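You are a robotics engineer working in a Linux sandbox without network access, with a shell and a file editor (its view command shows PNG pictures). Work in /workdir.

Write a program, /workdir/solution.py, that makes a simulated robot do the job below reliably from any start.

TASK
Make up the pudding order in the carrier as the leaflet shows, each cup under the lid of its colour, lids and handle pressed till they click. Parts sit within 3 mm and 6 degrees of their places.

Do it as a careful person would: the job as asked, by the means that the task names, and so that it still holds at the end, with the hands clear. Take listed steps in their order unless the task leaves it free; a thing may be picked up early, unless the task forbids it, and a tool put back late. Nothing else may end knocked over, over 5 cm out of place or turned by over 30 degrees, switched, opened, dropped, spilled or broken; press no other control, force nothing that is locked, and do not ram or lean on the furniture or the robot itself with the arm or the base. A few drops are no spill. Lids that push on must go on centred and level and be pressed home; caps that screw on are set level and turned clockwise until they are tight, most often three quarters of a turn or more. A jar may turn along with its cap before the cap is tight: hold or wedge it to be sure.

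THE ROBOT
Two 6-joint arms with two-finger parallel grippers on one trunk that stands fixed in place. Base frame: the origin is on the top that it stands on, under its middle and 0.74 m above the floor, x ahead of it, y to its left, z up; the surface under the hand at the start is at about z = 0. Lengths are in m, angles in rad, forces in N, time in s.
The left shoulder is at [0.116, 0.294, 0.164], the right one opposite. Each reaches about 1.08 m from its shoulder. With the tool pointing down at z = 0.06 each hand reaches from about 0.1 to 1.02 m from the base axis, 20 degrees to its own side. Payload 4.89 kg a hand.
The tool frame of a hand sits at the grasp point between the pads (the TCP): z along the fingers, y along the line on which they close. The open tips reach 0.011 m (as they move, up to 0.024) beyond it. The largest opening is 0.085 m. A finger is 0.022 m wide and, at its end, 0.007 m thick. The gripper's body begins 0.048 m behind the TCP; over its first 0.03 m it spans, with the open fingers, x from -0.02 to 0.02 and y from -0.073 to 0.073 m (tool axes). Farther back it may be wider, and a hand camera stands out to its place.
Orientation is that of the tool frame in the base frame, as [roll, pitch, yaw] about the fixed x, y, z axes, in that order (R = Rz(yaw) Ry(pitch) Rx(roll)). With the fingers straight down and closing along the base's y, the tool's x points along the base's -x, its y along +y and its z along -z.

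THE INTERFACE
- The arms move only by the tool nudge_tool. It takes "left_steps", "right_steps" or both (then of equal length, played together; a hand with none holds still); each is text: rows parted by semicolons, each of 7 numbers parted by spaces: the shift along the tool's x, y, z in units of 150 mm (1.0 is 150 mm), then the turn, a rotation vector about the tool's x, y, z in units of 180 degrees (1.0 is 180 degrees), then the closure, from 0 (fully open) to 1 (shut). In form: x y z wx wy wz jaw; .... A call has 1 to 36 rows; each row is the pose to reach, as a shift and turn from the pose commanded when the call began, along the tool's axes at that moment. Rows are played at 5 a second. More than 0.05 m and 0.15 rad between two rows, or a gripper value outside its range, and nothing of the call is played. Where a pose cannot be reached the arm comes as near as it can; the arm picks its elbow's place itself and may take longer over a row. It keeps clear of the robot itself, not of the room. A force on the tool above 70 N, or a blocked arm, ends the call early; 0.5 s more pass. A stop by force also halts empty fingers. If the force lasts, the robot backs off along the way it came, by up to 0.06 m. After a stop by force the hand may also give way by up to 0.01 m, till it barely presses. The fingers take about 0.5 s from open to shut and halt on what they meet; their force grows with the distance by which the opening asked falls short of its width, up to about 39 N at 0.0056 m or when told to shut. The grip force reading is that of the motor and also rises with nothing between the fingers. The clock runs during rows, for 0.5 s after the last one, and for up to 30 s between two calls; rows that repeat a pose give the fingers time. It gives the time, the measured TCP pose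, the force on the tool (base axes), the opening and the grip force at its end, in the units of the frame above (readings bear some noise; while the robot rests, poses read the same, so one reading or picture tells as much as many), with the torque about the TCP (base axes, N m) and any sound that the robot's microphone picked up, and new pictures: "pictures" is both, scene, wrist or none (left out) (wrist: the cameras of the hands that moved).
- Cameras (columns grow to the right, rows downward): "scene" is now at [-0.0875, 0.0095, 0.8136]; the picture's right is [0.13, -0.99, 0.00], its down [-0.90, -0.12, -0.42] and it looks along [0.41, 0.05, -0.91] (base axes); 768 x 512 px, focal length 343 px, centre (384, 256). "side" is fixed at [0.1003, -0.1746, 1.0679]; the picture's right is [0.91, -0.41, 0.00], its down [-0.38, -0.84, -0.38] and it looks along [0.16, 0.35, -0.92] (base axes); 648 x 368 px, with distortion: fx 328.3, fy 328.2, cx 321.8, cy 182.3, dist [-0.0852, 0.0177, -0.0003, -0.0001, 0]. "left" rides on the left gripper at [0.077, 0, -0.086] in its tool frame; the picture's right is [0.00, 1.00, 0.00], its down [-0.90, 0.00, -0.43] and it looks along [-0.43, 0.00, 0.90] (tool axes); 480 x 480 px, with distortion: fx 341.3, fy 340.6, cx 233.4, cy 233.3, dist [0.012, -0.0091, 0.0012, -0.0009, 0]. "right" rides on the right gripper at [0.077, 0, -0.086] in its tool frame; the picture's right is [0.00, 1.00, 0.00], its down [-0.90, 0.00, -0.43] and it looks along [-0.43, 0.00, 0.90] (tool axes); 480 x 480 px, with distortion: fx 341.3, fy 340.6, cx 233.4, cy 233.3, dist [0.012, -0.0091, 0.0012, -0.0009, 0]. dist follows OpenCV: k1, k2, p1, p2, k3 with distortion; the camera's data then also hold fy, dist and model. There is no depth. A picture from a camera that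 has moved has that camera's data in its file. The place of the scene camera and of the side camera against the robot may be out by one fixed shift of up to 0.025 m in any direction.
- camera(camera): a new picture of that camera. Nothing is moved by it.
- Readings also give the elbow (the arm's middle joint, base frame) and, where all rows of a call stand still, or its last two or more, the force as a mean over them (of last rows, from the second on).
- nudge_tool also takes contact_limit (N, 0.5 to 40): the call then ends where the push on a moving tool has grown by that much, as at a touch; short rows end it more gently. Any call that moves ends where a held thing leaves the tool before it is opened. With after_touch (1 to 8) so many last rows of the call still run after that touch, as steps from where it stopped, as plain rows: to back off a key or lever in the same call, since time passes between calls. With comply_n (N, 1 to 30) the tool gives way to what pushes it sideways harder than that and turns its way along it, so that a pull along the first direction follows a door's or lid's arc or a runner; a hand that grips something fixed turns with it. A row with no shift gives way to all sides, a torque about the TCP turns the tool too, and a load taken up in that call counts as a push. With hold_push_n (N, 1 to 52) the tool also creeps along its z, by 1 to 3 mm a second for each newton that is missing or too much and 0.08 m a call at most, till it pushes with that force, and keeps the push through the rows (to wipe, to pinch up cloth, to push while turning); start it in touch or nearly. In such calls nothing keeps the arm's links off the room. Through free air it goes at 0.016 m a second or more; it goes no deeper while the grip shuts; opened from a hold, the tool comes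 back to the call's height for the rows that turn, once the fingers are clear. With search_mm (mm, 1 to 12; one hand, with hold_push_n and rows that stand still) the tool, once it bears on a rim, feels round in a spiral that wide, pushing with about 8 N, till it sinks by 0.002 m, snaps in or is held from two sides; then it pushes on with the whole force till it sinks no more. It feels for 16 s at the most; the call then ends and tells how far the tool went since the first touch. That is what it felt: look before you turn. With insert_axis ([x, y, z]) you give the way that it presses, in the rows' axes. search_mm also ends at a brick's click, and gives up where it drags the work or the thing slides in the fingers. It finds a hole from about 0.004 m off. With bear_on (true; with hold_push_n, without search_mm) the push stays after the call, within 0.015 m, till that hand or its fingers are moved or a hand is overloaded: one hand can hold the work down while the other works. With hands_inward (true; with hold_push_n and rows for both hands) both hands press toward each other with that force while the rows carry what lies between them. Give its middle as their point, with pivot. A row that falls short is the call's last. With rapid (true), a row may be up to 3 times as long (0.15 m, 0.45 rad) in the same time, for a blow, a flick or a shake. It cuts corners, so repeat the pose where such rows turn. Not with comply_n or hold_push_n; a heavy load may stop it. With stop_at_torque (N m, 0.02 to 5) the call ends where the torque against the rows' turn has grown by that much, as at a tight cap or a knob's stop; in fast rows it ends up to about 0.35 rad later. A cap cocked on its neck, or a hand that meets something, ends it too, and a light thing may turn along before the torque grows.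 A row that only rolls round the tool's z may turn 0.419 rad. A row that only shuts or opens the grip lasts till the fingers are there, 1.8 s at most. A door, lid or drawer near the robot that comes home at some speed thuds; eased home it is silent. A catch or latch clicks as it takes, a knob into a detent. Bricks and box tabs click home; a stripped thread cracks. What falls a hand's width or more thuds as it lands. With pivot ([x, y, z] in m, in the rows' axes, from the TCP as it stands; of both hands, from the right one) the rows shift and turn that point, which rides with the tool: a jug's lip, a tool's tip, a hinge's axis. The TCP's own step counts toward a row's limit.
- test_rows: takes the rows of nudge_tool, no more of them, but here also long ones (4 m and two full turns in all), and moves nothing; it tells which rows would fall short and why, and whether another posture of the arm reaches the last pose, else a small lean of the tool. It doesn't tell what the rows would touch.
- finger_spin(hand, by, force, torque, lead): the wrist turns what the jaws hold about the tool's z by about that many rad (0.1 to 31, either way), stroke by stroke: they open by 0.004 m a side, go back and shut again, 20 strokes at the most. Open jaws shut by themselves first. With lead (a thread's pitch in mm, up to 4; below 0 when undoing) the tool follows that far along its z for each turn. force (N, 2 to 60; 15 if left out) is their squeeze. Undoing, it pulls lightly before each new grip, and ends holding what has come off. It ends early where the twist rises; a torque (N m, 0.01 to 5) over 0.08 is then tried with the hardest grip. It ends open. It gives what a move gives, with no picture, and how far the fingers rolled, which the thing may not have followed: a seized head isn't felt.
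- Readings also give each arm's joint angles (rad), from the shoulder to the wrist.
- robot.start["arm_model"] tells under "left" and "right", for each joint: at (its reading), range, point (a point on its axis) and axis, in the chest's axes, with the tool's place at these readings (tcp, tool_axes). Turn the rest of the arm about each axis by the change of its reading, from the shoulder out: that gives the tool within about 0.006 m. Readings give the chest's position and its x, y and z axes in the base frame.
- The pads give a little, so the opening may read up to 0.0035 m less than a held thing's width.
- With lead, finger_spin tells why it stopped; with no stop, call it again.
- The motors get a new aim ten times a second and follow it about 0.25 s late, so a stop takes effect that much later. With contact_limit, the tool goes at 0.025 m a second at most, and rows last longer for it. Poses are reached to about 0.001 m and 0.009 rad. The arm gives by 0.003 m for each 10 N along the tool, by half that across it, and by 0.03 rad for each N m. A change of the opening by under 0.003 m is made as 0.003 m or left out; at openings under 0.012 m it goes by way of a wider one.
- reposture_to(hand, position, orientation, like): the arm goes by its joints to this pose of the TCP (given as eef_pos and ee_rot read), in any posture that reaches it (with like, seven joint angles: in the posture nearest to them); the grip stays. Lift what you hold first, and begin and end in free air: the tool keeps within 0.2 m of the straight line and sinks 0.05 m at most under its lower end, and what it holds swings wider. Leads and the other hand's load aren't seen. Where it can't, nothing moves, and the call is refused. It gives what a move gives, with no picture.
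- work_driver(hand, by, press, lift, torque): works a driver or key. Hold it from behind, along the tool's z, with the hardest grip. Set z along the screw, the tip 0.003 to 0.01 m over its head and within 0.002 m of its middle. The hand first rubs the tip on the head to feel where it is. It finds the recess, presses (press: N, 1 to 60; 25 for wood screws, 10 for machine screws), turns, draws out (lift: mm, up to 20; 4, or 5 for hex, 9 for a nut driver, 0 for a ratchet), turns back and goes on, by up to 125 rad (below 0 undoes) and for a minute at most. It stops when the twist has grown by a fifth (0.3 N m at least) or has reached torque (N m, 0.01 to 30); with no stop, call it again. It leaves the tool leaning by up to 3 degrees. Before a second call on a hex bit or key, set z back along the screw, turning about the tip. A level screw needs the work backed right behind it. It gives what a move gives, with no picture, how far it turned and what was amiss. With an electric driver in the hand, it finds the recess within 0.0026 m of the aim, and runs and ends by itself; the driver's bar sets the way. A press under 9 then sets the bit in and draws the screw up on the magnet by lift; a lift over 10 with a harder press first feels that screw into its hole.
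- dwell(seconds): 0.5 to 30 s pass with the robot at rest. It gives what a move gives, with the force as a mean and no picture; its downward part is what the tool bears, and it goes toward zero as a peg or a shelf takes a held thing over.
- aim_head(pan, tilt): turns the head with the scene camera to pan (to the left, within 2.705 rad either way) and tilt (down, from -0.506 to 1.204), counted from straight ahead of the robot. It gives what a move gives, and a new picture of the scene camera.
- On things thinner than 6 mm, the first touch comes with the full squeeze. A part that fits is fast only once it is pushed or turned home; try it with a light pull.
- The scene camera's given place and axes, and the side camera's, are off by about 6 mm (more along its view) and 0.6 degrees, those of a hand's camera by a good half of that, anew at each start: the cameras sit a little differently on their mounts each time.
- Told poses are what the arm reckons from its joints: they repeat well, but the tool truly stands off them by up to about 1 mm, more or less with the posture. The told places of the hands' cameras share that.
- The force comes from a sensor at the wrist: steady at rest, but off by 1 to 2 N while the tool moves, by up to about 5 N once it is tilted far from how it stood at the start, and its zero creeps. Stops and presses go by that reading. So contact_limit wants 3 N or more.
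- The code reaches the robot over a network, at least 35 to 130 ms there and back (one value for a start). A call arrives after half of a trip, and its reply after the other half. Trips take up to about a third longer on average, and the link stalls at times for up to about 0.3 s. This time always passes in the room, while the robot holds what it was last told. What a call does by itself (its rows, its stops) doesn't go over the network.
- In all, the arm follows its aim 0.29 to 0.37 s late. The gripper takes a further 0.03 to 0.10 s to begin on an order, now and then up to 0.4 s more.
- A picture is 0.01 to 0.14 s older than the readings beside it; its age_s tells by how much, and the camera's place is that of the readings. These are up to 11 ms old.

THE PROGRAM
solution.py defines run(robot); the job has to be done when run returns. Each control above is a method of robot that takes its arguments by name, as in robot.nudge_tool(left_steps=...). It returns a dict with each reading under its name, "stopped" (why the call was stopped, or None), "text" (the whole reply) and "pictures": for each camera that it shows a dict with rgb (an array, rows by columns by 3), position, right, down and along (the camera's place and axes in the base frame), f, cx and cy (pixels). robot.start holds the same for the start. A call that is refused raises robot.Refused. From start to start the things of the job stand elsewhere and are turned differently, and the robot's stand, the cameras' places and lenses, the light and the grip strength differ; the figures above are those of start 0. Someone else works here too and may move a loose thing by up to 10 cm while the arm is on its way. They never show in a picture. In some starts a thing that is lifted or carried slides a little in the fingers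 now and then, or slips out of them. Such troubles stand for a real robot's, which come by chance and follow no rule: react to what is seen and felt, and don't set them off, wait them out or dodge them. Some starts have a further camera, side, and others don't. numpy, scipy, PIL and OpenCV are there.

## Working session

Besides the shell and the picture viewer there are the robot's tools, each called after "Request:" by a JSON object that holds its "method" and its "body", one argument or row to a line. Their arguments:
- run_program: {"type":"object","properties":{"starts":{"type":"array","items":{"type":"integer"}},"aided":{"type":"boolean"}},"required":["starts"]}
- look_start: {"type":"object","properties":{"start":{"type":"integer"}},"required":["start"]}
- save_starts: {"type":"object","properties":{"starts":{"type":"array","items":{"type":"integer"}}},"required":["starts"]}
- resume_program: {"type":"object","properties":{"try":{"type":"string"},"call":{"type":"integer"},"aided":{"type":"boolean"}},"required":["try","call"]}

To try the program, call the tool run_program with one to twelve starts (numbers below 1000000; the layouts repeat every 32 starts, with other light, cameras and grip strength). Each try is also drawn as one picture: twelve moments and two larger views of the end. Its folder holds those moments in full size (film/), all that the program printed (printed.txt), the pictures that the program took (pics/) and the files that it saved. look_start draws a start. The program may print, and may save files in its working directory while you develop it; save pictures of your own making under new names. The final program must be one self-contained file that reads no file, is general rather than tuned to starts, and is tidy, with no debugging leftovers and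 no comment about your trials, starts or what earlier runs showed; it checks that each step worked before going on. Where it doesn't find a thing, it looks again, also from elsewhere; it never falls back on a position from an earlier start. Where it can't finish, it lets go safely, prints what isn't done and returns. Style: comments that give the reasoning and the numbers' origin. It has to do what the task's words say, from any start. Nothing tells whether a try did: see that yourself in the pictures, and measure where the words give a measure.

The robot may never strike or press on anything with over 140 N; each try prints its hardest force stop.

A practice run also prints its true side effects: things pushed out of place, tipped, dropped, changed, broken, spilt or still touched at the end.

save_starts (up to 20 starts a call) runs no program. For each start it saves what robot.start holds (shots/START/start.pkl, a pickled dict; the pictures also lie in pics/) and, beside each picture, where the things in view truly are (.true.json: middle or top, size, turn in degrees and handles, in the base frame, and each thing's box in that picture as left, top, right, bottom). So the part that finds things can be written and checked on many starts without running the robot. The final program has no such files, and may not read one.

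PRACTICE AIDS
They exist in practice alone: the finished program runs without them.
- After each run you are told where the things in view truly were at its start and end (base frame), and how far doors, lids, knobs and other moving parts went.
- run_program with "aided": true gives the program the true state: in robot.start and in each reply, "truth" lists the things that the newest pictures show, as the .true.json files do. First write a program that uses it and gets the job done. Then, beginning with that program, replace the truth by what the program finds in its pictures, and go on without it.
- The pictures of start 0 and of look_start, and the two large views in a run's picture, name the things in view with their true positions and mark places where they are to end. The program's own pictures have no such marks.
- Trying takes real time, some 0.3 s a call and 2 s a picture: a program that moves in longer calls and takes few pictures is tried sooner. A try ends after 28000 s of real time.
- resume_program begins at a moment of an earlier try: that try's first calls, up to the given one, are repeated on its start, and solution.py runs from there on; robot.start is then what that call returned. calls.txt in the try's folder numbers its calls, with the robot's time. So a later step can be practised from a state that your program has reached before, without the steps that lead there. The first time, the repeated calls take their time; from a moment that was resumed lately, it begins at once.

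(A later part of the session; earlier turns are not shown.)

```bash
cd /workdir && sed -n 1,330p parts/e_task.py
```

```text
# ----------------------------------------------------------------------------
# Grasps
# ----------------------------------------------------------------------------

# pose: the tool in the thing's frame; width: what the jaws meet; cost: how much it is disliked.
Grasp = namedtuple("Grasp", "pose width cost")


def grasp(height, width, depth, lean=0.0, yaw=0.0, slope=None):
    """The pads meet the thing at this height on its axis, depth from their ends. slope is the
    tool's lean against the table; on a low thing it takes the pads' lower corner to clear that."""
    slope = lean if slope is None else slope
    corner = np.clip(0.04 * slope, -0.007, 0.007) if depth < 0.008 else 0
    pose = shift(0, 0, height) @ downward(yaw, lean) @ shift(corner, 0, depth - tip_reach(width))
    return Grasp(pose, width, 3 * abs(slope))


def both_ways(*sizes):
    return [0.0] + [sign * size for size in sizes for sign in (1, -1)]


def from_the_side(heights, width, yaws):
    """Grasps across a lying thing, the best height first."""
    return [found._replace(cost=found.cost / 3 + 20 * abs(height - heights[0]) - 100 * depth)
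            for height, yaw, side, slope, depth in itertools.product(
                heights, yaws, (1, -1), both_ways(0.3, 0.6), (0.0075, 0.005))
            for found in [grasp(height, width, depth, side * PI / 2 + slope, yaw, slope)]]


SPOON_FACES, SPOON_EDGES = 0.0135, 0.0176        # the widths of the stack of spoons

# From above, as the parts are put into the carrier: a cup by its rim, a lid by its raised
# middle, the spoons by their heads, the handle by its bar. The tool leans where it has to.
SEATING_GRASPS = {
    "cup": [grasp(0.058, 0.061, 0.018, lean) for lean in both_ways(0.2, 0.4, 0.6, 0.8, 0.95)],
    "lid": [grasp(0.0125, 0.0525, 0.0045, lean) for lean in both_ways(0.15, 0.3, 0.45, 0.6)],
    "spoons": [grasp(0.079, width, 0.009, lean, yaw) for lean in both_ways(0.2, 0.4, 0.6, 0.8)
               for yaw, width in ((0, SPOON_FACES), (PI / 2, SPOON_EDGES))],
    "handle": [grasp(0.112, 0.016, 0.014), grasp(0.112, 0.016, 0.006)._replace(cost=0.5)],
}
# For a part that lies on its side or upside down, and is to be handed over the right way up.
TURNING_GRASPS = {
    "cup": [grasp(0.018, 0.051, 0.012, PI + slope, slope=slope) for slope in both_ways(0.3)],
    "lid": [grasp(0.003, 0.068, 0.006, PI + slope, slope=slope) for slope in both_ways(0.3)],
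    "spoons": from_the_side((0.03, 0.015), 0.019, (0, PI / 2)),
    "handle": from_the_side((0.058, 0.047, 0.069, 0.08), 0.014, (PI / 2,)),
}
# The jaws close this far under the width; 5.6 mm gives the full 39 N. The thin cup gets less.
SQUEEZE = {"cup": 0.004, "lid": 0.007, "spoons": 0.006, "handle": 0.012}
ENTRY, RELEASE = 0.017, 0.012    # how much wider than the thing the jaws open, to take and to leave it
CARRY_HEIGHT = 0.09              # clear of the lids in the carrier
NEAR = 0.032                     # from here the tips, or a carried part, are about to enter
WITHDRAW = shift(0, 0, -0.06)    # how a hand backs away from a part that it has handed over
CLICK_FORCE = 50                 # push fits need 45 N at most
GENTLE_FORCE = 12                # enough to slide down a chamfer
ATTEMPTS = 8


def raised(poses, height):
    return shift(0, 0, height) @ poses


def backed(poses, height):
    """Tool poses drawn back along their fingers until they are so much higher, or, if they
    are far from vertical, by twice that."""
    return poses @ shift(0, 0, height / np.minimum(poses[..., 2, 2], -0.5))


def entry(width):
    return min(width + ENTRY, FULL_OPENING)


def carry_lift(pose):
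    """How far a part is lifted from this pose to travel."""
    return max(CARRY_HEIGHT - pose[2, 3], 0.06)


# ----------------------------------------------------------------------------
# Planning who does what, and how
# ----------------------------------------------------------------------------

class Planner:
    def __init__(self, rig, world):
        self.rig, self.world = rig, world

    def rests(self, arm):
        """High poses for an idle arm. Swung inward, its shoulder frees the table beside its base.
        Swung outward, it sweeps over the table, which has to wait till the tall spoons are found."""
        stances = ((-0.8, 0.42, 0.42), (-1.45, 0.42, 0.42), (-0.3, 0.36, 0.5), (0.0, 0.3, 0.58),
                   (0.35, 0.26, 0.68), (0.7, 0.22, 0.7), (1.1, 0.16, 0.72))
        return [arm.stance(*stance) for stance in stances[3 if self.world.spoons.pose is None else 0:]]

    def make_room(self, arm, stops, opening, part=None):
        """Moves the other arm, if need be, to a rest that lets arm visit the stops, each a
        (hover pose, working pose, load on the way there). Returns whether there is one."""
        idle = arm.other
        poses = np.array([pose for stop in stops for pose in stop[:2]])
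        stay = [idle.aim] if idle.aim[2, 3] > 0.35 or idle.load else []
        rests = [rest for rest in stay + ([] if idle.load else self.rests(idle))
                 if arm.clearance(poses, opening, CLOSE_GAP, (rest, idle.width), part).min() > -0.001]
        for tries, rest in itertools.product((0, 40), rests):
            starts = [arm.aim] + [stop[0] for stop in stops]
            if any(arm.route(start, hover, opening, (rest, idle.width), load, part if load else None, tries) is None
                   for start, (hover, _, load) in zip(starts, stops)):
                continue
            if rest is idle.aim:
                return True
            if idle.route(idle.aim, rest, idle.width, arm.as_obstacle, tries=tries) is not None:
                idle.travel(rest)
                return True
        return False

    def go(self, arm, goal):
        """Takes an empty hand to a pose in free air if it can; returns whether it did."""
        if not self.make_room(arm, [(goal, goal, None)], max(arm.width, arm.opening)):
            return False
        arm.travel(goal)
        return True

    @staticmethod
    def rate(arm, part, poses, hovers, width, opening, other=None):
        """How good working poses are, each reached from its hover pose; -inf if not at all."""
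        room = np.minimum.reduce([
            arm.clearance(stop, jaws, gap, other, part) for stop, jaws, gap in (
                (poses, width, CLOSE_GAP), (poses, opening, CLOSE_GAP),
                ((2 * poses + hovers) / 3, opening, CLOSE_GAP), (hovers, opening, TRAVEL_GAP))])
        roll = arm.kinematics.solve(poses)[0][:, 5]
        far = np.maximum(norm(poses[:, :2, 3] - arm.kinematics.shoulder[:2]) - 0.55, 0)
        rating = np.minimum(room, 0.02) / 0.02 - 0.08 * np.abs(roll) - far - 3 * np.abs(poses[:, 2, 1])
        return np.where(room > 0, rating, -np.inf)

    def takings(self, part, grasps):
        """The ways to take a part where it is, as (rating, arm, grasp), best first."""
        options = []
        for arm, choice in itertools.product(self.rig.arms, grasps):
            held = part.spins @ choice.pose
            held = held[(part.pose @ held)[:, 2, 2] < -0.55]
            if len(held):
                poses = part.pose @ held
                rating = self.rate(arm, part, poses, backed(poses, carry_lift(part.pose)),
                                   choice.width, entry(choice.width)) - choice.cost
                options += [(rating[i], arm, choice._replace(pose=held[i]))
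                            for i in np.argsort(-rating)[:7:3] if rating[i] > -np.inf]
        return sorted(options, key=lambda option: -option[0])

    def seating(self, arm, part, choice):
        """The best way to seat a part held like this: its rating, the part's turn about its own
        axis, and the stop for make_room."""
        seat = self.world.seat_of(part)
        poses = seat @ part.spins @ choice.pose
        hovers = raised(poses, carry_lift(seat))
        rating = self.rate(arm, part, poses, hovers, choice.width, choice.width + RELEASE)
        # With the camera over the carrier's middle, most of the carrier shows beside the load.
        rating += 0.6 * poses[:, :2, 0] @ unit(self.world.carrier.pose[:2, 3] - seat[:2, 3])
        best = rating.argmax()
        return rating[best], part.spins[best], (hovers[best], poses[best], (part.kind, inverse(choice.pose)))

    def parking(self, arm, part, choice, rests):
        """Stops that put a part held like this down on a free spot, the best first."""
        places = grid(np.arange(0.16, 0.5, 0.04), np.arange(-0.4, 0.41, 0.04), [0.0])
        spots = shift(*places.T)
        free = np.minimum.reduce([thing.distance(places) for thing in self.world.known() if thing is not part]
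                                 + [norm(places[:, :2] - each.kinematics.shoulder[:2]) - 0.2 for each in self.rig.arms])
        liking = np.where(free > 0.045, 5 * np.minimum(free, 0.1) - norm(places - part.place), -np.inf)
        best = [index for index in np.argsort(-liking)[:24:2] if liking[index] > -np.inf]
        stops = []
        for rest in rests if best else []:
            centred = shift(*-apply(rest, part.middle[None])[0, :2]) @ rest
            poses = (spots[best][:, None] @ turn("z", np.arange(12) * PI / 6) @ centred @ choice.pose).reshape(-1, 4, 4)
            hovers = raised(poses, CARRY_HEIGHT)
            rating = self.rate(arm, part, poses, hovers, choice.width, choice.width + RELEASE) + np.repeat(liking[best], 12)
            stops += [(hovers[i], poses[i], (part.kind, inverse(choice.pose)))
                      for i in np.argsort(-rating)[:9:3] if rating[i] > -np.inf]
        return stops

    @staticmethod
    def taking_stop(part, choice):
        pose = part.pose @ choice.pose
        return backed(pose, carry_lift(part.pose)), pose, None

    def direct(self, part):
        """One arm takes the part and seats it. Clears the way and returns (arm, grasp), or None."""
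        options = []
        for rating, arm, choice in self.takings(part, SEATING_GRASPS[part.kind])[:40]:
            seat_rating, _, stop = self.seating(arm, part, choice)
            if seat_rating > -np.inf:
                options.append((rating + seat_rating, arm, choice, stop))
        for _, arm, choice, stop in sorted(options, key=lambda option: -option[0]):
            if self.make_room(arm, [self.taking_stop(part, choice), stop], entry(choice.width), part):
                return arm, choice
        return None

    def relay(self, part):
        """One arm only moves the part to a better spot. Clears the way and returns (arm, grasp), or None."""
        for _, arm, choice in self.takings(part, SEATING_GRASPS[part.kind] + TURNING_GRASPS[part.kind])[:20]:
            for stop in self.parking(arm, part, choice, RESTS[part.kind])[:2]:
                if self.make_room(arm, [self.taking_stop(part, choice), stop], entry(choice.width), part):
                    return arm, choice
        return None

    def receiving(self, taker, part, pose, giving):
        """The taker's best grasp on a part that the giver holds at this pose, or None."""
        options = []
        for choice in SEATING_GRASPS[part.kind]:
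            if choice.cost <= 0.5:
                held = part.spins @ choice.pose
                rating = self.rate(taker, part, pose @ held, pose @ held @ shift(0, 0, -0.07),
                                   choice.width, entry(choice.width), giving)
                withdrawn = (giving[0] @ WITHDRAW, giving[1])
                rating[taker.clearance(pose @ held, choice.width, CLOSE_GAP, withdrawn, part) < 0] = -np.inf
                rating += 3 * np.abs((pose @ held)[:, 2, 1]) - choice.cost       # in the air, any roll will do
                options.append((rating.max(), choice._replace(pose=held[rating.argmax()])))
        rating, choice = max(options, key=lambda option: option[0])
        return choice if rating > -np.inf else None

    def hand_over(self, part):
        """One hand takes the part as it lies and turns it in the air, so that the other can take
        its top. Clears the way and returns (giver, grasp, giver's pose at the meeting), or None."""
        x, y, z, yaw = grid((0.2, 0.28, 0.36), np.arange(-0.25, 0.26, 0.1), (0.11, 0.16, 0.22),
                            np.arange(12) * PI / 6).T
        # Low down, over the bare table, a fall would do the least harm.
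        below = np.stack([x, y, 0 * x], -1)
        bare = np.minimum.reduce([thing.distance(below) for thing in self.world.known() if thing is not part])
        liking = 6 * np.minimum(bare, 0.12) - 6 * z
        for _, giver, choice in self.takings(part, TURNING_GRASPS[part.kind])[:30]:
            taker = giver.other
            if self.seating(taker, part, SEATING_GRASPS[part.kind][0])[0] == -np.inf:
                continue
            # A round part is held on edge between two level hands; a long one is held upright.
            turned = downward(0, PI / 2) @ inverse(choice.pose) if part.round else np.eye(4)
            meetings = shift(x, y, z) @ turn("z", yaw) @ turned
            givings = meetings @ choice.pose
            room = np.minimum(*(giver.clearance(poses, choice.width + RELEASE, TRAVEL_GAP, ignore=part)
                                for poses in (givings, givings @ WITHDRAW)))
            # The root of the taker's upper arm has to swing past the part.
            room = np.minimum(room, norm(below[:, :2] - taker.kinematics.shoulder[:2]) - 0.28)
            rating = np.where(room > 0, 40 * np.minimum(room, 0.02) + liking, -np.inf)
            for index in np.argsort(-rating)[:min(60, np.sum(room > 0))]:
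                giving = givings[index]
                if self.receiving(taker, part, meetings[index], (giving, choice.width + RELEASE)) is None:
                    continue
                stops = [self.taking_stop(part, choice), (giving, giving, (part.kind, inverse(choice.pose)))]
                if self.make_room(giver, stops, entry(choice.width), part):
                    return giver, choice, giving
        return None


# ----------------------------------------------------------------------------
# The job
# ----------------------------------------------------------------------------

class Job:
    def __init__(self, robot):
        self.world = World()
        self.rig = Rig(robot, self.world)
        self.eyes = Eyes(self.rig, self.world)
        self.plan = Planner(self.rig, self.world)

    # -- Looking --

    def survey(self, rounds):
        """Pictures of the whole table, from more and more sides while some thing has not been seen."""
        views = []
        for done, swing in enumerate((0.3, 0.7, 1.0, -0.1, -0.7), 1):
            for arm in self.rig.arms:
                arm.opening = FULL_OPENING
                for out, height, sideways, lean in ((0.36, 0.45, 0.5, 0.4), (0.36, 0.45, -0.5, 0.4), (0.38, 0.42, 0.0, 0.7)):
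                    pose = arm.stance(swing, out, height) @ turn("x", sideways * arm.kinematics.side) @ turn("y", lean)
                    if self.plan.go(arm, pose):
                        views.append(self.eyes.snap(arm))
            self.eyes.search(views)
            unseen = {thing for thing in self.world.things if thing.pose is None and thing.last_place is None}
            if done >= rounds and (not unseen or done > 2 and unseen == {self.world.holder}):
                break
        return views

    def look_round(self, point, count, arms):
        """Close pictures of a point, from sides that differ as much as the arms allow."""
        yaw, lean = grid(np.arange(12) * PI / 6, (0.15, 0.6)).T
        poses = shift(*point) @ downward(yaw, lean) @ shift(*-(CAMERA_PLACE + 0.3 * CLEAR_SIGHT))
        sights = np.linspace(point, apply(poses, CAMERA_PLACE[None])[:, 0], 10)[1:-2]
        options = []
        for arm in arms:
            arm.opening = FULL_OPENING
            joints, _ = arm.kinematics.solve(poses)
            in_the_way = arm.kinematics.links(joints)[:6] + arm.other.kinematics.links(arm.other.joints)[:2] + HEAD_POST
            free = np.minimum.reduce([segment_distance(sights, start, end).min(0) - radius
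                                      for start, end, radius in in_the_way])
            usable = np.flatnonzero((arm.clearance(poses, FULL_OPENING, TRAVEL_GAP) > 0) & (free > 0))
            liking = 10 * np.minimum(free, 0.05) - 0.1 * np.abs(joints[:, 5]) - norm(point - arm.kinematics.shoulder)
            options += [(liking[index], arm, poses[index]) for index in usable]
        views, used = [], []
        while options and len(views) < count:
            unlike = [min([np.linalg.norm(pose[:3, :3] - old[:3, :3]) for old in used], default=0) for *_, pose in options]
            _, arm, pose = options.pop(np.argmax(np.add(unlike, [option[0] for option in options])))
            if self.plan.go(arm, pose):
                views.append(self.eyes.snap(arm))
                used.append(pose)
        return views

    def get_bearings(self):
        """Finds everything, and learns how the cameras sit by looking at the carrier from all round."""
        for rounds in (1, 2, 3):
            views = self.survey(rounds)
            if self.world.carrier.pose is not None:
                for arm in self.rig.arms:
                    views += self.look_round(self.world.carrier.place, 4, [arm])
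                if self.eyes.calibrate(views):
                    self.take_stock(views)
                    return
            for thing in self.world.things:
                thing.pose = None
        raise Setback("the carrier was not found")

    def take_stock(self, views):
        """Checks every thing against these pictures, and goes looking for those that are lost:
        wherever their colour shows, nearest to their last place first."""
        self.eyes.review(views)
        for thing in self.world.things:
            if thing.pose is None and not thing.seated:
                spots = list(self.eyes.seeds(thing, views))
                if thing.last_place is not None:
                    spots.sort(key=lambda spot: norm((spot - thing.last_place)[:2]))
                    spots.insert(1, np.append(thing.last_place[:2], 0.03))
                for spot in spots:
                    self.eyes.examine(thing, self.look_round(spot, 3, self.rig.arms), spot)
                    if thing.pose is not None:
                        break
```

```bash
cd /workdir && sed -n 331,600p parts/e_task.py; cat devfoot.py
```

```text
    # -- Taking and leaving --

    def take(self, arm, part, choice, away, other=None):
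        """Grips a part. away(pose, distance) is the way back from the gripping pose."""
        arm.opening = entry(choice.width)
        planned = part.place
        hover = away(part.pose @ choice.pose, 0.07 if other else carry_lift(part.pose))
        arm.travel(hover)
        try:
            for _ in range(2):
                self.eyes.watch(arm, part)
                if part.pose is None or norm(part.place - planned) > 0.02:
                    raise Setback(f"the {part.name} is not where it was")
                pose = part.pose @ choice.pose
                if arm.clearance(pose[None], arm.opening, 0, other, part)[0] < 0:
                    raise Setback(f"there is no room for the fingers at the {part.name}")
                arm.straight(away(pose, NEAR))
            if arm.feel_to(pose, 4):
                raise Setback(f"the fingers met something on the way to the {part.name}")
            arm.jaws(choice.width - SQUEEZE[part.kind])
            if part.kind == "spoons" and choice.width < 0.018:
                # The stack looks much the same from all sides; the jaws tell which they have met.
                if abs(arm.width - choice.width) > (SPOON_EDGES - SPOON_FACES) / 2:
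                    choice = Grasp(turn("z", PI / 2) @ choice.pose, SPOON_FACES + SPOON_EDGES - choice.width, 0)
                    arm.jaws(choice.width - SQUEEZE[part.kind])
            if not arm.holding or abs(arm.width - choice.width) > 0.004:
                arm.jaws(entry(max(arm.width, choice.width)))
                raise Setback(f"the {part.name} was not gripped properly")
        except Setback:
            arm.straight(hover)
            raise
        return choice

    def lift(self, arm, part, choice):
        height = carry_lift(part.pose)
        choice = self.take(arm, part, choice, backed)
        arm.hold(part, inverse(choice.pose))
        arm.straight(backed(arm.aim, height))
        self.eyes.watch(arm)

    def let_go(self, arm):
        width = arm.width
        arm.release()
        arm.jaws(width + RELEASE)

    def park(self, arm):
        """Puts what the hand holds down on a free spot of the table."""
        part = arm.load
        self.eyes.watch(arm)
        choice = Grasp(inverse(part.grip), arm.width, 0)
        for stop in self.plan.parking(arm, part, choice, RESTS[part.kind]):
            if self.plan.make_room(arm, [stop], arm.width, part):
                hover, pose, _ = stop
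                arm.travel(hover)
                try:
                    arm.feel_to(raised(pose, -0.003), 3)
                    self.let_go(arm)
                finally:
                    arm.straight(hover)
                part.lose()
                self.eyes.examine(part, self.look_round(part.last_place, 3, self.rig.arms), part.last_place)
                return
        raise Setback(f"there is no spot to put the {part.name} down")

    def pass_across(self, giver, part, giving):
        """Hands a held part to the other hand."""
        taker = giver.other
        giver.travel(giving)
        other = (giver.pose, giver.width + RELEASE)
        choice = self.plan.receiving(taker, part, part.pose, other)
        if choice is None:
            raise Setback(f"the {part.name} cannot be handed over as it is held")
        choice = self.take(taker, part, choice, lambda pose, distance: pose @ shift(0, 0, -distance), other)
        self.let_go(giver)
        taker.hold(part, inverse(choice.pose))
        giver.straight(giver.aim @ WITHDRAW)
        self.eyes.watch(giver, part)

    def pick(self, part):
        """Gets a part into a hand that can seat it, and returns that arm."""
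        for _ in range(2):
            if plan := self.plan.direct(part):
                self.lift(plan[0], part, plan[1])
                return plan[0]
            if slant(part.pose) > 0.8 and (plan := self.plan.hand_over(part)):
                self.lift(plan[0], part, plan[1])
                self.pass_across(plan[0], part, plan[2])
                return plan[0].other
            if not (plan := self.plan.relay(part)):
                break
            self.lift(plan[0], part, plan[1])
            self.park(plan[0])
            if part.pose is None:
                break
        raise Setback(f"no way was found to take the {part.name} to its place")

    # -- Seating --

    def bring(self, arm, part, aside):
        """Carries a held part to just over its seat; returns the tool poses for hovering and seated."""
        carrier = self.world.carrier
        for _ in range(3):
            rating, spin, stop = self.plan.seating(arm, part, Grasp(inverse(part.grip), arm.width, 0))
            if rating == -np.inf or not self.plan.make_room(arm, [stop], arm.width, part):
                raise Setback(f"the {part.name} cannot be seated as it is held")
            hover, planned, _ = stop
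            arm.travel(hover)
            for _ in range(2):
                self.eyes.watch(arm, carrier)
                if carrier.pose is None:
                    arm.straight(hover)
                    raise Setback("the carrier is not where it was")
                pose = self.world.seat_of(part) @ spin @ inverse(part.grip) @ shift(*aside)
                change = to_vector(inverse(planned) @ pose)
                if norm(change[:3]) > 0.015 or norm(change[3:]) > 0.12:
                    arm.straight(hover)
                    break
                arm.straight(raised(pose, 0.014 if part.kind == "lid" else NEAR + 0.004))
            else:
                return hover, pose
        raise Setback(f"the {part.name} could not be lined up with its place")

    def push(self, arm, home, limit):
        """Lowers the tool by feel toward the pose home, until it clicks or bears limit newtons.
        Short of home it pushes only gently. Returns how far above home it ended."""
        free = arm.force[2]
        self.rig.heard.clear()
        for _ in range(40):
            above, bearing = arm.pose[2, 3] - home[2, 3], arm.force[2] - free
            if self.clicked() or above < -0.008 or bearing > (limit if above < 0.005 else GENTLE_FORCE):
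                break
            if bearing < 2 and above > 0.005:
                arm.feel_to(raised(home, 0.001), 4)
            # The arm gives 3 mm to 10 N, so each step adds 6 N at most.
            arm.play([raised(arm.aim, -0.002)] * 3, pressing=True)
        arm.play([raised(arm.aim, arm.pose[2, 3] - arm.aim[2, 3])] * 2)
        return above

    def clicked(self):
        return any("snap" in sound or "click" in sound for sound in self.rig.heard)

    def press(self, arm, part):
        """Presses a part home with the shut fingertips, which cannot slide as a grip can."""
        hover, top = arm.aim, self.world.seat_of(part) @ shift(*2 * part.middle)
        home = shift(*top[:3, 3]) @ downward(tool_state(hover)[3]) @ shift(0, 0, -tip_reach(0))
        try:
            arm.jaws(0)
            arm.straight(raised(home, 0.012))
            self.push(arm, home, CLICK_FORCE)
        finally:
            arm.straight(hover)
            arm.jaws(FULL_OPENING)

    def seat(self, arm, part):
        clicks = part.kind in ("lid", "handle")
        # What stands on the rim of its place is tried again, then a little to each side.
        for aside in np.array([(0, 0), (0, 0), (1, 0), (-1, 0), (0, 1), (0, -1)]) * 0.0025:
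            hover, pose = self.bring(arm, part, aside)
            try:
                above = self.push(arm, pose, CLICK_FORCE if clicks else 3)
                if self.clicked() or above < 0.004:
                    self.let_go(arm)
                    part.pose = self.world.seat_of(part)
                    break
            finally:
                arm.straight(raised(arm.aim, hover[2, 3] - arm.aim[2, 3]))
        else:
            raise Setback(f"the {part.name} does not go in")
        if clicks and not self.clicked():
            self.press(arm, part)
        part.seated = True
        view = self.eyes.watch(arm, self.world.carrier)
        if clicks and self.clicked():
            return
        # One picture only shows gross faults; the last inspection is the exact one.
        error = None if clicks or part.pose is None else self.eyes.misfit(part, [view])
        if error is None or norm(error[:3]) > 0.008 or norm(error[3:]) > 0.2:
            part.lose()
            raise Setback(f"the {part.name} does not sit in its place")
        if part.kind == "cup":
            # It has 1.5 mm of play in its well, and its lid has to meet it where it stands.
            for each in (part, self.world.lids[part.colour]):
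                each.seat = each.seat @ shift(*np.clip(error[:2], -0.0015, 0.0015))

    # -- The whole order --

    def stand_clear(self):
        """Puts down what the hands hold and raises both arms to a rest."""
        for arm in self.rig.arms:
            if arm.load:
                self.park(arm)
        for arm in sorted(self.rig.arms, key=lambda arm: arm.aim[2, 3]):
            any(self.plan.go(arm, rest) for rest in self.plan.rests(arm))

    def place(self, part):
        for attempt in range(ATTEMPTS):
            try:
                if attempt:
                    self.stand_clear()
                    self.take_stock(self.survey((attempt + 1) // 2))
                for thing in (self.world.carrier, part):
                    if thing.pose is None:
                        raise Setback(f"the {thing.name} was not found")
                self.seat(self.pick(part), part)
                return
            except Setback as setback:
                print(f"Trying again: {setback}.")
        raise Setback(f"the {part.name} could not be put in its place")

    def inspect(self):
        """Looks at the order from three sides; what is out of its place counts as lost."""
        carrier = self.world.carrier
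        views = self.look_round(carrier.place + (0, 0, 0.04), 3, self.rig.arms)
        self.eyes.track(carrier, views)
        # The cups are hidden by now, but each lid is fast on its cup and shows where that stands.
        for part in self.world.parts[len(WELLS):] if carrier.pose is not None else []:
            error = self.eyes.misfit(part, views)
            if error is None or norm(error[:3]) > 0.004 or norm(error[3:]) > 0.14:
                part.lose()

    def do(self):
        """The leaflet's steps in their order: the four cups, the lids, the spoons, the handle."""
        self.get_bearings()
        for _ in range(2):
            for part in self.world.parts:
                if not part.seated:
                    self.place(part)
            self.inspect()
            if all(part.seated for part in self.world.parts):
                break
        self.stand_clear()

    def give_up(self):
        """Sets down whatever is still held, straight below if there is no better spot."""
        with contextlib.suppress(Setback):
            self.stand_clear()
        for arm in self.rig.arms:
            with contextlib.suppress(Setback):
                if arm.load:
                    above = arm.aim
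                    arm.feel_to(raised(above, -above[2, 3]), 3)
                    self.let_go(arm)
                    arm.straight(above)


def run(robot):
    job = Job(robot)
    try:
        job.do()
    except Setback as setback:
        print(f"Stopping: {setback}.")
        job.give_up()
    left = [part.name for part in job.world.parts if not part.seated]
    print(f"Not done: {', '.join(left)}." if left else "The order is made up.")

import pickle as _pk, traceback as _tb
np.set_printoptions(precision=4,suppress=True,linewidth=200)
class _Proxy:
    def __init__(s,robot): s.r=robot;s.start=robot.start;s.Refused=robot.Refused;s.log=[];s.job=None;s.n=0;s.rec('start',{},robot.start)
    def rec(s,name,kw,r):
        e={k:v for k,v in r.items() if k not in('pictures','text')}
        e['call']=(s.n,name,{k:v for k,v in kw.items() if not k.endswith('_steps')})
        e['pictures']={c:{**p,'rgb':None} for c,p in r.get('pictures',{}).items()}
        if e['pictures'] and s.job: e['belief']={t.name:(t.pose,t.grip,t.seated) for t in s.job.world.things}; e['loads']={a.hand:a.load and a.load.name for a in s.job.rig.arms}
        s.log.append(e)
        if (r.get('heard') and r['heard']!='snap') or (r.get('stopped') and 'as was asked' not in r['stopped']) or any('out of reach' in k for k in r): print('   [call',s.n,'t',r.get('time'),'heard',r.get('heard'),'|',r.get('stopped'),[v for k,v in r.items() if 'out of reach' in k],']')
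    def __getattr__(s,name):
        f=getattr(s.r,name)
        def g(**kw):
            r=f(**kw); s.n+=1; s.rec(name,kw,r); return r
        return g
_init=Job.__init__
def _init2(self,robot):
    _init(self,robot); robot.job=self
Job.__init__=_init2
_run=run
def run(robot):
    p=_Proxy(robot)
    try: _run(p)
    except Exception: print(_tb.format_exc())
    finally: _pk.dump(p.log,open('log.pkl','wb')); _out.close()

_out=open('notes.txt','w');_print=print
def print(*a):
    _print(*a,file=_out,flush=True)
    if any(w in str(a) for w in('Trying','Stopping','made up','Traceback','NOT','Not done')): _print(*a)
```

```bash
cd /workdir && cat off.py; echo ------; cat t16.py; echo -----; cat t16.sh t16s.py; echo ----; cat sh.py; ls runs cal; cat mkcal.py
```

```text
# offline harness: builds Views from the logs of runs
import glob,os,pickle,json,sys,time
import numpy as np
for f in ('a_geo','b_things','c_see','c_track','d_motion'):
    if os.path.exists(f'parts/{f}.py'): exec(compile(open(f'parts/{f}.py').read(),f,'exec'))
exec(open('stub.py').read())
from lg import pictures,load
from m import mont
np.set_printoptions(precision=2,suppress=True,linewidth=200)
class Rb:
    def __init__(s,start): s.start=start
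class Replay:
    def __init__(s,run):
        s.run=run;s.P=[p for p in pictures(run) if p[1] in HANDS and p[0]>0];s.L=load(run)
        s.world=World();s.rig=Rig(Rb(s.L[0]),s.world);s.by={t.name:t for t in s.world.things}
        s.eyes=Eyes(s.rig,s.world) if 'Eyes' in globals() else None
        s.cams=s.eyes.cameras if s.eyes else {h:Camera() for h in HANDS}
    def arm(s,i): return s.rig.arms[HANDS.index(s.P[i][1])]
    def view(s,i):
        n,c,p,e,last=s.P[i];s.rig.reply=last
        v=View(s.cams[c],s.arm(i),dict(p,rgb=cv2.imread(p['file'])[:,:,::-1]));v.file=p['file'];v.i=i;return v
    def truth(s,i): return {NAMES[t['name']]:t for t in s.P[i][3].get('truth',[]) if t['name'] in NAMES}
def draw(v,things,known=(),scale=2,crop=None,gain=1.3):
    im=cv2.imread(v.file);im=np.uint8(255*(im/255.)**(1/gain));im=cv2.resize(im,None,fx=scale,fy=scale,interpolation=cv2.INTER_CUBIC)
    for t in things:
        p,n,k=v.outline(t.kind,t.pose,400 if t.kind=="carrier" else 120)
        if not len(p): continue
        ok=v.unhidden(p,v.cover([o for o in known if o is not t]))
        for u,o in zip((v.project(p)+.5)*scale-.5,ok):
            if abs(u).max()<5000: cv2.circle(im,tuple(np.int32(u*16)),12,(0,0,255) if o else (255,100,0),-1,cv2.LINE_AA,4)
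    if crop is not None:
        c=np.clip(v.project(crop[0][None])[0],crop[1],480-crop[1]);a=np.int32((c-crop[1])*scale);im=im[a[1]:a[1]+2*crop[1]*scale,a[0]:a[0]+2*crop[1]*scale].copy()
    cv2.putText(im,os.path.basename(v.file)[:-4],(4,16),0,.5,(0,255,255),1)
    return im
def calibrated(run):
    R=Replay(run)
    for h,(m,t) in pickle.load(open(f'cal/{run}.pkl','rb')).items(): R.cams[h].mount,R.cams[h].table=m,t
    return R
def restore(R,i):
    "the view and the beliefs just before picture i"
    from lg import pose
    v=R.view(i);e=R.P[i][3]
    for nm,(p,g,s) in e['belief'].items(): th=R.by[nm];th.pose,th.grip,th.seated=p,g,s
    for a in R.rig.arms:
        a.load=e['loads'][a.hand] and R.by[e['loads'][a.hand]]
        if a.load: a.firm_grip=a.load.grip;a.load.pose=a.pose@a.load.grip
    return v
------
# in-hand estimator on the held set: from the true grip, and from grips that it has slid away from
from off import *
H=pickle.load(open('held.pkl','rb'));part=int(sys.argv[1]);kinds=sys.argv[2].split(',');step=int(sys.argv[3])
for a in sys.argv[4:]: exec(a)
runs=sorted({h['run'] for h in H})[part::2];out=[];R=None
for k,h in enumerate(H):
    kind=h['name'].split()[-1]
    if h['run'] not in runs or kind not in kinds or (kind in('cup','lid') and k%step) or abs(h['x'][3])>1: continue
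    if R is None or R.run!=h['run']: R=calibrated(h['run'])
    rng=np.random.default_rng(k);views=[]
    if h['cam']!=h['hand']:
        if not h['across'] and norm(R.arm(h['i']).pose[:3,3]*0)>9: continue
        j=[o['i'] for o in H if o['run']==h['run'] and o['cam']==o['hand']==h['hand'] and o['name']==h['name'] and abs(o['i']-h['i'])==1 and R.P[o['i']][4]['time']==R.P[h['i']][4]['time']]
        views=[R.view(j[-1])] if j else []
    views=[restore(R,h['i'])]+views;arm=R.rig.arms[HANDS.index(h['hand'])];th=arm.load
    if h['cam']!=h['hand'] and (len(views)<2 or norm(arm.pose[:3,3]-arm.other.pose[:3,3])>.2): continue
    if h['cam']==h['hand'] and h['across'] and arm.pose[2,2]>-.5: continue
    if not th.colour and len(views)<2: continue
    pad=shift(0,0,tip_reach(arm.width)-.008);ends=np.array([(0,0,0),2*th.middle])
    real=norm(h['x'][:3])>.0035 or norm(h['x'][3:])>.07
    for mode in ('real',) if real else ('still','slid','slid','slid') if not th.colour else ('still','slid'):
        g=h['nominal']
        if mode=='slid':
            x=[rng.uniform(-1,1)*(.03 if h['across'] and rng.random()<.5 else .006),0,rng.uniform(0,.008)];sw=rng.uniform(-1,1)*(.7 if h['across'] else .25)*(rng.random()<.6)
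            g=inverse(pad@shift(*x)@turn('y',sw)@inverse(pad))@h['true']
        arm.firm_grip=g;t0=time.time();a=R.eyes.follow_grip(arm,views)
        e=lambda G:(apply(G,ends)-apply(h['true'],ends))*1000
        out.append(dict(run=h['run'],i=h['i'],start=g,got=th.grip,true=h['true'],hand=h['hand'],kind=kind+' across'*h['across']+' joint'*(len(views)>1),mode=mode,before=e(g),after=e(th.grip),jump=arm.firm_grip is not g,a=a,fits=[f[0] for f in R.eyes.fits],t=time.time()-t0))
pickle.dump(out,open(f'v/h{part}.pkl','wb'))
-----
export OMP_NUM_THREADS=1; python3 t16.py 0 "$@" & python3 t16.py 1 "$@"; wait; python3 t16s.py
import pickle,numpy as np,sys
np.set_printoptions(precision=1,suppress=True,linewidth=200,floatmode='fixed')
o=pickle.load(open('v/h0.pkl','rb'))+pickle.load(open('v/h1.pkl','rb'));G={}
for r in o: G.setdefault((r['kind'],r['mode']),[]).append(r)
for k in sorted(G):
    g=G[k];e=np.array([np.linalg.norm(r['after'],axis=1).max() for r in g]);b=np.array([np.linalg.norm(r['before'],axis=1).max() for r in g]);x=np.array([abs(r['after'][int('across' in k[0])]) for r in g])
    print(*k,len(g),'jumps',sum(r['jump'] for r in g),'before',np.percentile(b,(50,90)),'after',np.percentile(e,(50,90,100)),'foot p90',np.percentile(x,90,axis=0),'>4:',(e>4).sum(),'worse:',((e>4)&(e>b+1)).sum(),'t%.1f'%np.mean([r['t'] for r in g]),[f"{r['run'][9:]}:{r['i']}" for r,v,w in zip(g,e,b) if v>4 and v>w+1][:6])
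----
# pictures of a run between two calls, with the belief that stood AFTER each (next picture's belief moved with the grip)
from off import *
from lg import pose
run=sys.argv[1];a,b=int(sys.argv[2]),int(sys.argv[3]);name=sys.argv[4];cols=int(sys.argv[5]) if len(sys.argv)>5 else 4;half=int(sys.argv[6]) if len(sys.argv)>6 else 240
R=calibrated(run);ims=[]
for i,(n,c,p,e,last) in enumerate(R.P):
    if a<=n<=b:
        v=R.view(i);th=R.by[name];t=R.truth(i).get(name);p,g,s=e['belief'][name];th.pose=p
        if g is not None:
            h=next(h for h in HANDS if e['loads'][h]==name);th.pose=pose(last,h)@g
        print(i,n,c,'w%.1f'%(last[c+'_gripper_width']*1000),tool_state(pose(last,c))*[1000,1000,1000,1,1,1],'| truth',t and (t['centre'],t['yaw'],t['tilt']),'| belief',p is not None and (th.place*1000,round(np.degrees(slant(th.pose)))))
        im=draw(v,[th] if p is not None else [],(),240//half*2 if half<240 else 1,None if half==240 else (np.array(t['centre']) if t else th.place,half))
        ims.append(cv2.resize(im,(400,400)))
while len(ims)%cols: ims.append(0*ims[0])
cv2.imwrite('v/m.png',np.vstack([np.hstack(ims[i:i+cols]) for i in range(0,len(ims),cols)]))
cal:
011_start32.pkl
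011_start33.pkl
011_start37.pkl
011_start38.pkl
011_start39.pkl
011_start40.pkl
011_start45.pkl
011_start47.pkl
011_start52.pkl
011_start54.pkl
011_start60.pkl
011_start62.pkl
012_start67.pkl
012_start68.pkl
013_start64.pkl
013_start65.pkl
013_start69.pkl
013_start71.pkl
013_start73.pkl
013_start76.pkl
013_start77.pkl
013_start78.pkl
013_start79.pkl
013_start84.pkl
013_start86.pkl
013_start94.pkl

runs:
003_start1
004_start0
005_start12
006_start12
007_start23
008_start23
009_start2
009_start3
010_start0
010_start1
010_start12
010_start14
010_start15
010_start4
010_start5
010_start9
011_start32
011_start33
011_start37
011_start38
011_start39
011_start40
011_start45
011_start47
011_start52
011_start54
011_start60
011_start62
012_start67
012_start68
013_start64
013_start65
013_start69
013_start71
013_start73
013_start76
013_start77
013_start78
013_start79
013_start84
013_start86
013_start94
# caches each run's camera calibration
from off import *
os.makedirs('cal',exist_ok=True)
for run in sys.argv[1:]:
    R=Replay(run);n0=next((i for i,p in enumerate(R.P) if p[2]['position'][2]<.25),14);n0=min(n0,24)
    V=[R.view(i) for i in range(n0)];R.eyes.search(V[:8] if run<'012' else V[:6]);ok=R.eyes.calibrate(V)
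    print(run,n0,ok,*[to_vector(c.mount)*1000 for c in R.cams.values()])
    pickle.dump({h:(c.mount,c.table) for h,c in R.cams.items()},open(f'cal/{run}.pkl','wb'))
```

```bash
cd /workdir && for r in runs/013_*; do echo "== $r"; grep -v "^   \[call" $r/notes.txt | head -20; done; cat fake.py | head -120
```

```text
== runs/013_start64
Trying again: the green cup slipped out of the right hand.
The order is made up.
== runs/013_start65
The order is made up.
== runs/013_start69
Trying again: the yellow lid was not gripped properly.
Trying again: there is no room for the fingers at the brown lid.
Trying again: there is no room for the fingers at the brown lid.
Trying again: there is no room for the fingers at the brown lid.
Trying again: there is no room for the fingers at the brown lid.
Trying again: no way was found to take the handle to its place.
Trying again: no way was found to take the handle to its place.
Trying again: no way was found to take the handle to its place.
Trying again: no way was found to take the handle to its place.
Trying again: no way was found to take the handle to its place.
Trying again: no way was found to take the handle to its place.
Trying again: no way was found to take the handle to its place.
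Trying again: no way was found to take the handle to its place.
Stopping: the handle could not be put in its place.
Not done: handle.
== runs/013_start71
Trying again: the pink cup is not where it was.
Trying again: there is no room for the fingers at the spoons.
Trying again: the spoons was not found.
Trying again: no way was found to take the spoons to its place.
Trying again: no way was found to take the spoons to its place.
Trying again: no way was found to take the spoons to its place.
Trying again: no way was found to take the spoons to its place.
Trying again: no way was found to take the spoons to its place.
Trying again: no way was found to take the spoons to its place.
Trying again: no way was found to take the spoons to its place.
Stopping: the spoons could not be put in its place.
Not done: spoons.
== runs/013_start73
Trying again: the handle was not gripped properly.
Trying again: the handle slipped out of the right hand.
Trying again: the handle was not gripped properly.
Trying again: the handle was not gripped properly.
Trying again: the handle was not gripped properly.
Trying again: the handle was not gripped properly.
Trying again: the handle was not gripped properly.
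Trying again: the handle was not gripped properly.
Stopping: the handle could not be put in its place.
Not done: handle.
== runs/013_start76
Trying again: there is no room for the fingers at the spoons.
The order is made up.
== runs/013_start77
Trying again: the green cup is not where it was.
The order is made up.
== runs/013_start78
Trying again: the pink cup is not where it was.
Trying again: the pink lid slipped out of the left hand.
The order is made up.
== runs/013_start79
Trying again: there is no room for the fingers at the green lid.
Trying again: there is no room for the fingers at the green lid.
Trying again: there is no room for the fingers at the green lid.
Trying again: the green lid cannot be seated as it is held.
The order is made up.
== runs/013_start84
Trying again: the spoons is not where it was.
Trying again: the handle does not go in.
Trying again: the handle slipped out of the left hand.
Trying again: the left arm fell short of a pose.
The order is made up.
== runs/013_start86
Stopping: the carrier was not found.
Not done: yellow cup, green cup, pink cup, brown cup, yellow lid, green lid, pink lid, brown lid, spoons, handle.
== runs/013_start94
Trying again: the pink cup is not where it was.
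Trying again: the yellow lid slipped out of the right hand.
Trying again: the yellow lid was not gripped properly.
The order is made up.
# kinematic stand-in for the robot: checks planning without the simulator
import glob,pickle,json,sys,time,numpy as np
src=''.join(open(f).read() for f in ('parts/a_geo.py','parts/b_things.py','parts/d_motion.py','stub.py','stub_eyes.py','parts/e_task.py'))
exec(src.replace('        return np.minimum.reduce(gaps)','        self.gaps=np.array(gaps)\n        return np.minimum.reduce(gaps)'))
np.set_printoptions(precision=2,suppress=True,linewidth=200)
LAY=json.load(open('layouts.json'))
class Fake:
    class Refused(Exception): pass
    def __init__(s,n):
        s.start=pickle.load(open(f'shots/{n}/start.pkl','rb'));s.start['fake']=1;s.st=dict(s.start);s.n=n;s.rows=0;s.first=True
        s.k={h:Kinematics(s.start,h) for h in HANDS}
    def camera(s,camera):
        t=LAY[str(s.n)] if s.first else [];s.first=False
        return dict(truth=t)
    def nudge_tool(s,**k):
        for h in HANDS:
            if h+'_steps' in k:
                R=np.array([[float(x) for x in r.split()] for r in k[h+'_steps'].split(';')]);assert len(R)<=36;s.rows+=len(R)+5
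                T=shift(*s.st[h+'_eef_pos']);T[:3,:3]=Rotation.from_euler('xyz',s.st[h+'_ee_rot']).as_matrix();P=T
                for r in R:
                    N=T@from_vector(np.r_[r[:3]*.15,r[3:6]*PI]);v=to_vector(inverse(P)@N);assert norm(v[:3])<.05 and norm(v[3:])<.15,v;P=N
                s.st[h+'_eef_pos']=P[:3,3];s.st[h+'_ee_rot']=Rotation.from_matrix(P[:3,:3]).as_euler('xyz')
                s.st[h+'_joint angles']=np.insert(s.k[h].solve(P)[0],2,0)
                o=.085*(1-R[-1,6]);old=s.st.get(h+'o',1)
                if abs(o-old)>1e-4: s.st[h+'_gripper_width']=o+(SQUEEZE[s.part.kind] if o<old and len(R)==3 and abs(R[:,:6]).max()<1e-4 else 0)
                s.st[h+'o']=o
        return dict(s.st)
_p=print
def print(*a):
    if 'push' not in str(a): _p('  ',*a)
def push(self,arm,home,limit): arm.straight(home);return 0
Job.push=push
_place=Job.place
def place(self,part):
    self.rig.robot.part=part;t=time.time()
    if part.pose is not None: _place(self,part)
    if time.time()-t>8: _p('   SLOW',part.name,round(time.time()-t))
Job.place=place
_lift=Job.lift
def lift(self,arm,part,choice):
    st=tool_state(part.pose@choice.pose)
    if norm(st[4:])>.35: _p('   LEAN',part.name,arm.hand,st)
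    _lift(self,arm,part,choice)
Job.lift=lift
_park=Job.park
def park(self,arm): _p('   PARK',arm.load.name);_park(self,arm)
Job.park=park
if __name__=='__main__':
  for n in map(int,sys.argv[1:]):
    t=time.time();f=Fake(n);_p('START',n);j=Job(f);ATTEMPTS=1
    try:j.do()
    except Setback as e:_p('FAIL',e)
    _p('  cpu',round(time.time()-t,1),'sim',f.rows/5)
```

```bash
cd /workdir && grep -H "left the tool\|slipped" runs/01[0-3]*/notes.txt runs/00*/notes.txt 2>/dev/null | cut -c1-220; cat lg.py; cat stub.py | head -30
```

```text
runs/010_start15/notes.txt:   [call 34 t 71.7 heard None | stopped in row 6 (right hand): the held thing left the tool; the commanded pose is now the measured one [] ]
runs/010_start15/notes.txt:SETBACK the right arm was stopped: stopped in row 6 (right hand): the held thing left the tool; the commanded pose is now the measured one
runs/010_start15/notes.txt:<run_path>.Setback: the right arm was stopped: stopped in row 6 (right hand): the held thing left the tool; the commanded pose is now the measured one
runs/010_start4/notes.txt:   [call 70 t 145.9 heard None | stopped in row 7 (left hand): the held thing left the tool; the commanded pose is now the measured one [] ]
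runs/010_start4/notes.txt:SETBACK the left arm was stopped: stopped in row 7 (left hand): the held thing left the tool; the commanded pose is now the measured one
runs/010_start9/notes.txt:   [call 203 t 372.9 heard thud | stopped in row 14 (right hand): the held thing left the tool; the commanded pose is now the measured one [] ]
runs/010_start9/notes.txt:SETBACK the right arm was stopped: stopped in row 14 (right hand): the held thing left the tool; the commanded pose is now the measured one
runs/011_start38/notes.txt:   [call 79 t 159.8 heard None | stopped in row 7 (left hand): the held thing left the tool; the commanded pose is now the measured one [] ]
runs/011_start38/notes.txt:SETBACK the green cup slipped out of the left hand
runs/013_start64/notes.txt:   [call 94 t 196.2 heard None | stopped in row 5 (right hand): the held thing left the tool; the commanded pose is now the measured one [] ]
runs/013_start64/notes.txt:Trying again: the green cup slipped out of the right hand.
runs/013_start73/notes.txt:   [call 385 t 672.9 heard thud | stopped in row 9 (right hand): the held thing left the tool; the commanded pose is now the measured one [] ]
runs/013_start73/notes.txt:Trying again: the handle slipped out of the right hand.
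runs/013_start78/notes.txt:   [call 222 t 412.1 heard None | stopped in row 9 (left hand): the held thing left the tool; the commanded pose is now the measured one [] ]
runs/013_start78/notes.txt:Trying again: the pink lid slipped out of the left hand.
runs/013_start84/notes.txt:   [call 404 t 691.1 heard thud | stopped in row 15 (left hand): the held thing left the tool; the commanded pose is now the measured one [] ]
runs/013_start84/notes.txt:Trying again: the handle slipped out of the left hand.
runs/013_start94/notes.txt:   [call 166 t 337.9 heard None | stopped in row 15 (right hand): the held thing left the tool; the commanded pose is now the measured one [] ]
runs/013_start94/notes.txt:Trying again: the yellow lid slipped out of the right hand.
import pickle,sys,numpy as np
exec(open('parts/a_geo.py').read());exec(open('parts/b_things.py').read());exec(open('parts/d_motion.py').read());exec(open('stub.py').read())
np.set_printoptions(precision=3,suppress=True,linewidth=220)
def load(r): return pickle.load(open(f'runs/{r}/log.pkl','rb'))
def pose(e,h):
    T=shift(*e[h+'_eef_pos']);T[:3,:3]=Rotation.from_euler('xyz',e[h+'_ee_rot']).as_matrix();return T
if __name__=='__main__':
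    L=load(sys.argv[1])
    for e in L[int(sys.argv[2]):int(sys.argv[3])+1]:
        if 'left_eef_pos' in e:
            print(e['call'][0],e['call'][1][:6],'t%.0f'%e['time'],*[f"{h[0]} {tool_state(pose(e,h))} w{e[h+'_gripper_width']*1000:.0f}"+(f" q{np.delete(e[h+'_joint angles'],2)}" if len(sys.argv)>4 and sys.argv[4]==h[0] else '') for h in HANDS],(e.get('stopped') or '')[:0])
def pictures(r):
    """log entries with pictures: (call, cam, picture dict with rgb file, entry, last reading)"""
    import glob,os
    L=load(r);files=sorted(glob.glob(f'runs/{r}/pics/*.png'),key=lambda f:int(os.path.basename(f).split('_')[0]));out=[];last=None
    for e in L:
        if 'left_eef_pos' in e: last=e
        for c,p in e['pictures'].items():
            f=next(f for f in files if f.endswith('_'+c+'.png'));files.remove(f)
            out.append((e['call'][0],c,dict(p,file=f),e,last))
    return out

NAMES={'cup carrier':'carrier','mango pudding cup':'yellow cup','matcha pudding cup':'green cup','berry pudding cup':'pink cup','cocoa pudding cup':'brown cup','spoon pack':'spoons','carrier handle':'handle','order leaflet':'leaflet','handle holder':'holder',**{c+' pudding lid':c+' lid' for c in ('yellow','green','pink','brown')}}
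def true_pose(t):
    T=shift(*t['centre'])@turn('z',np.radians(t['yaw']))
    if t['name']=='carrier handle' and t['tilt']>60: T=T@turn('x',np.radians(t['tilt']))
    return T@shift(0,0,-t['size'][2]/2)
```

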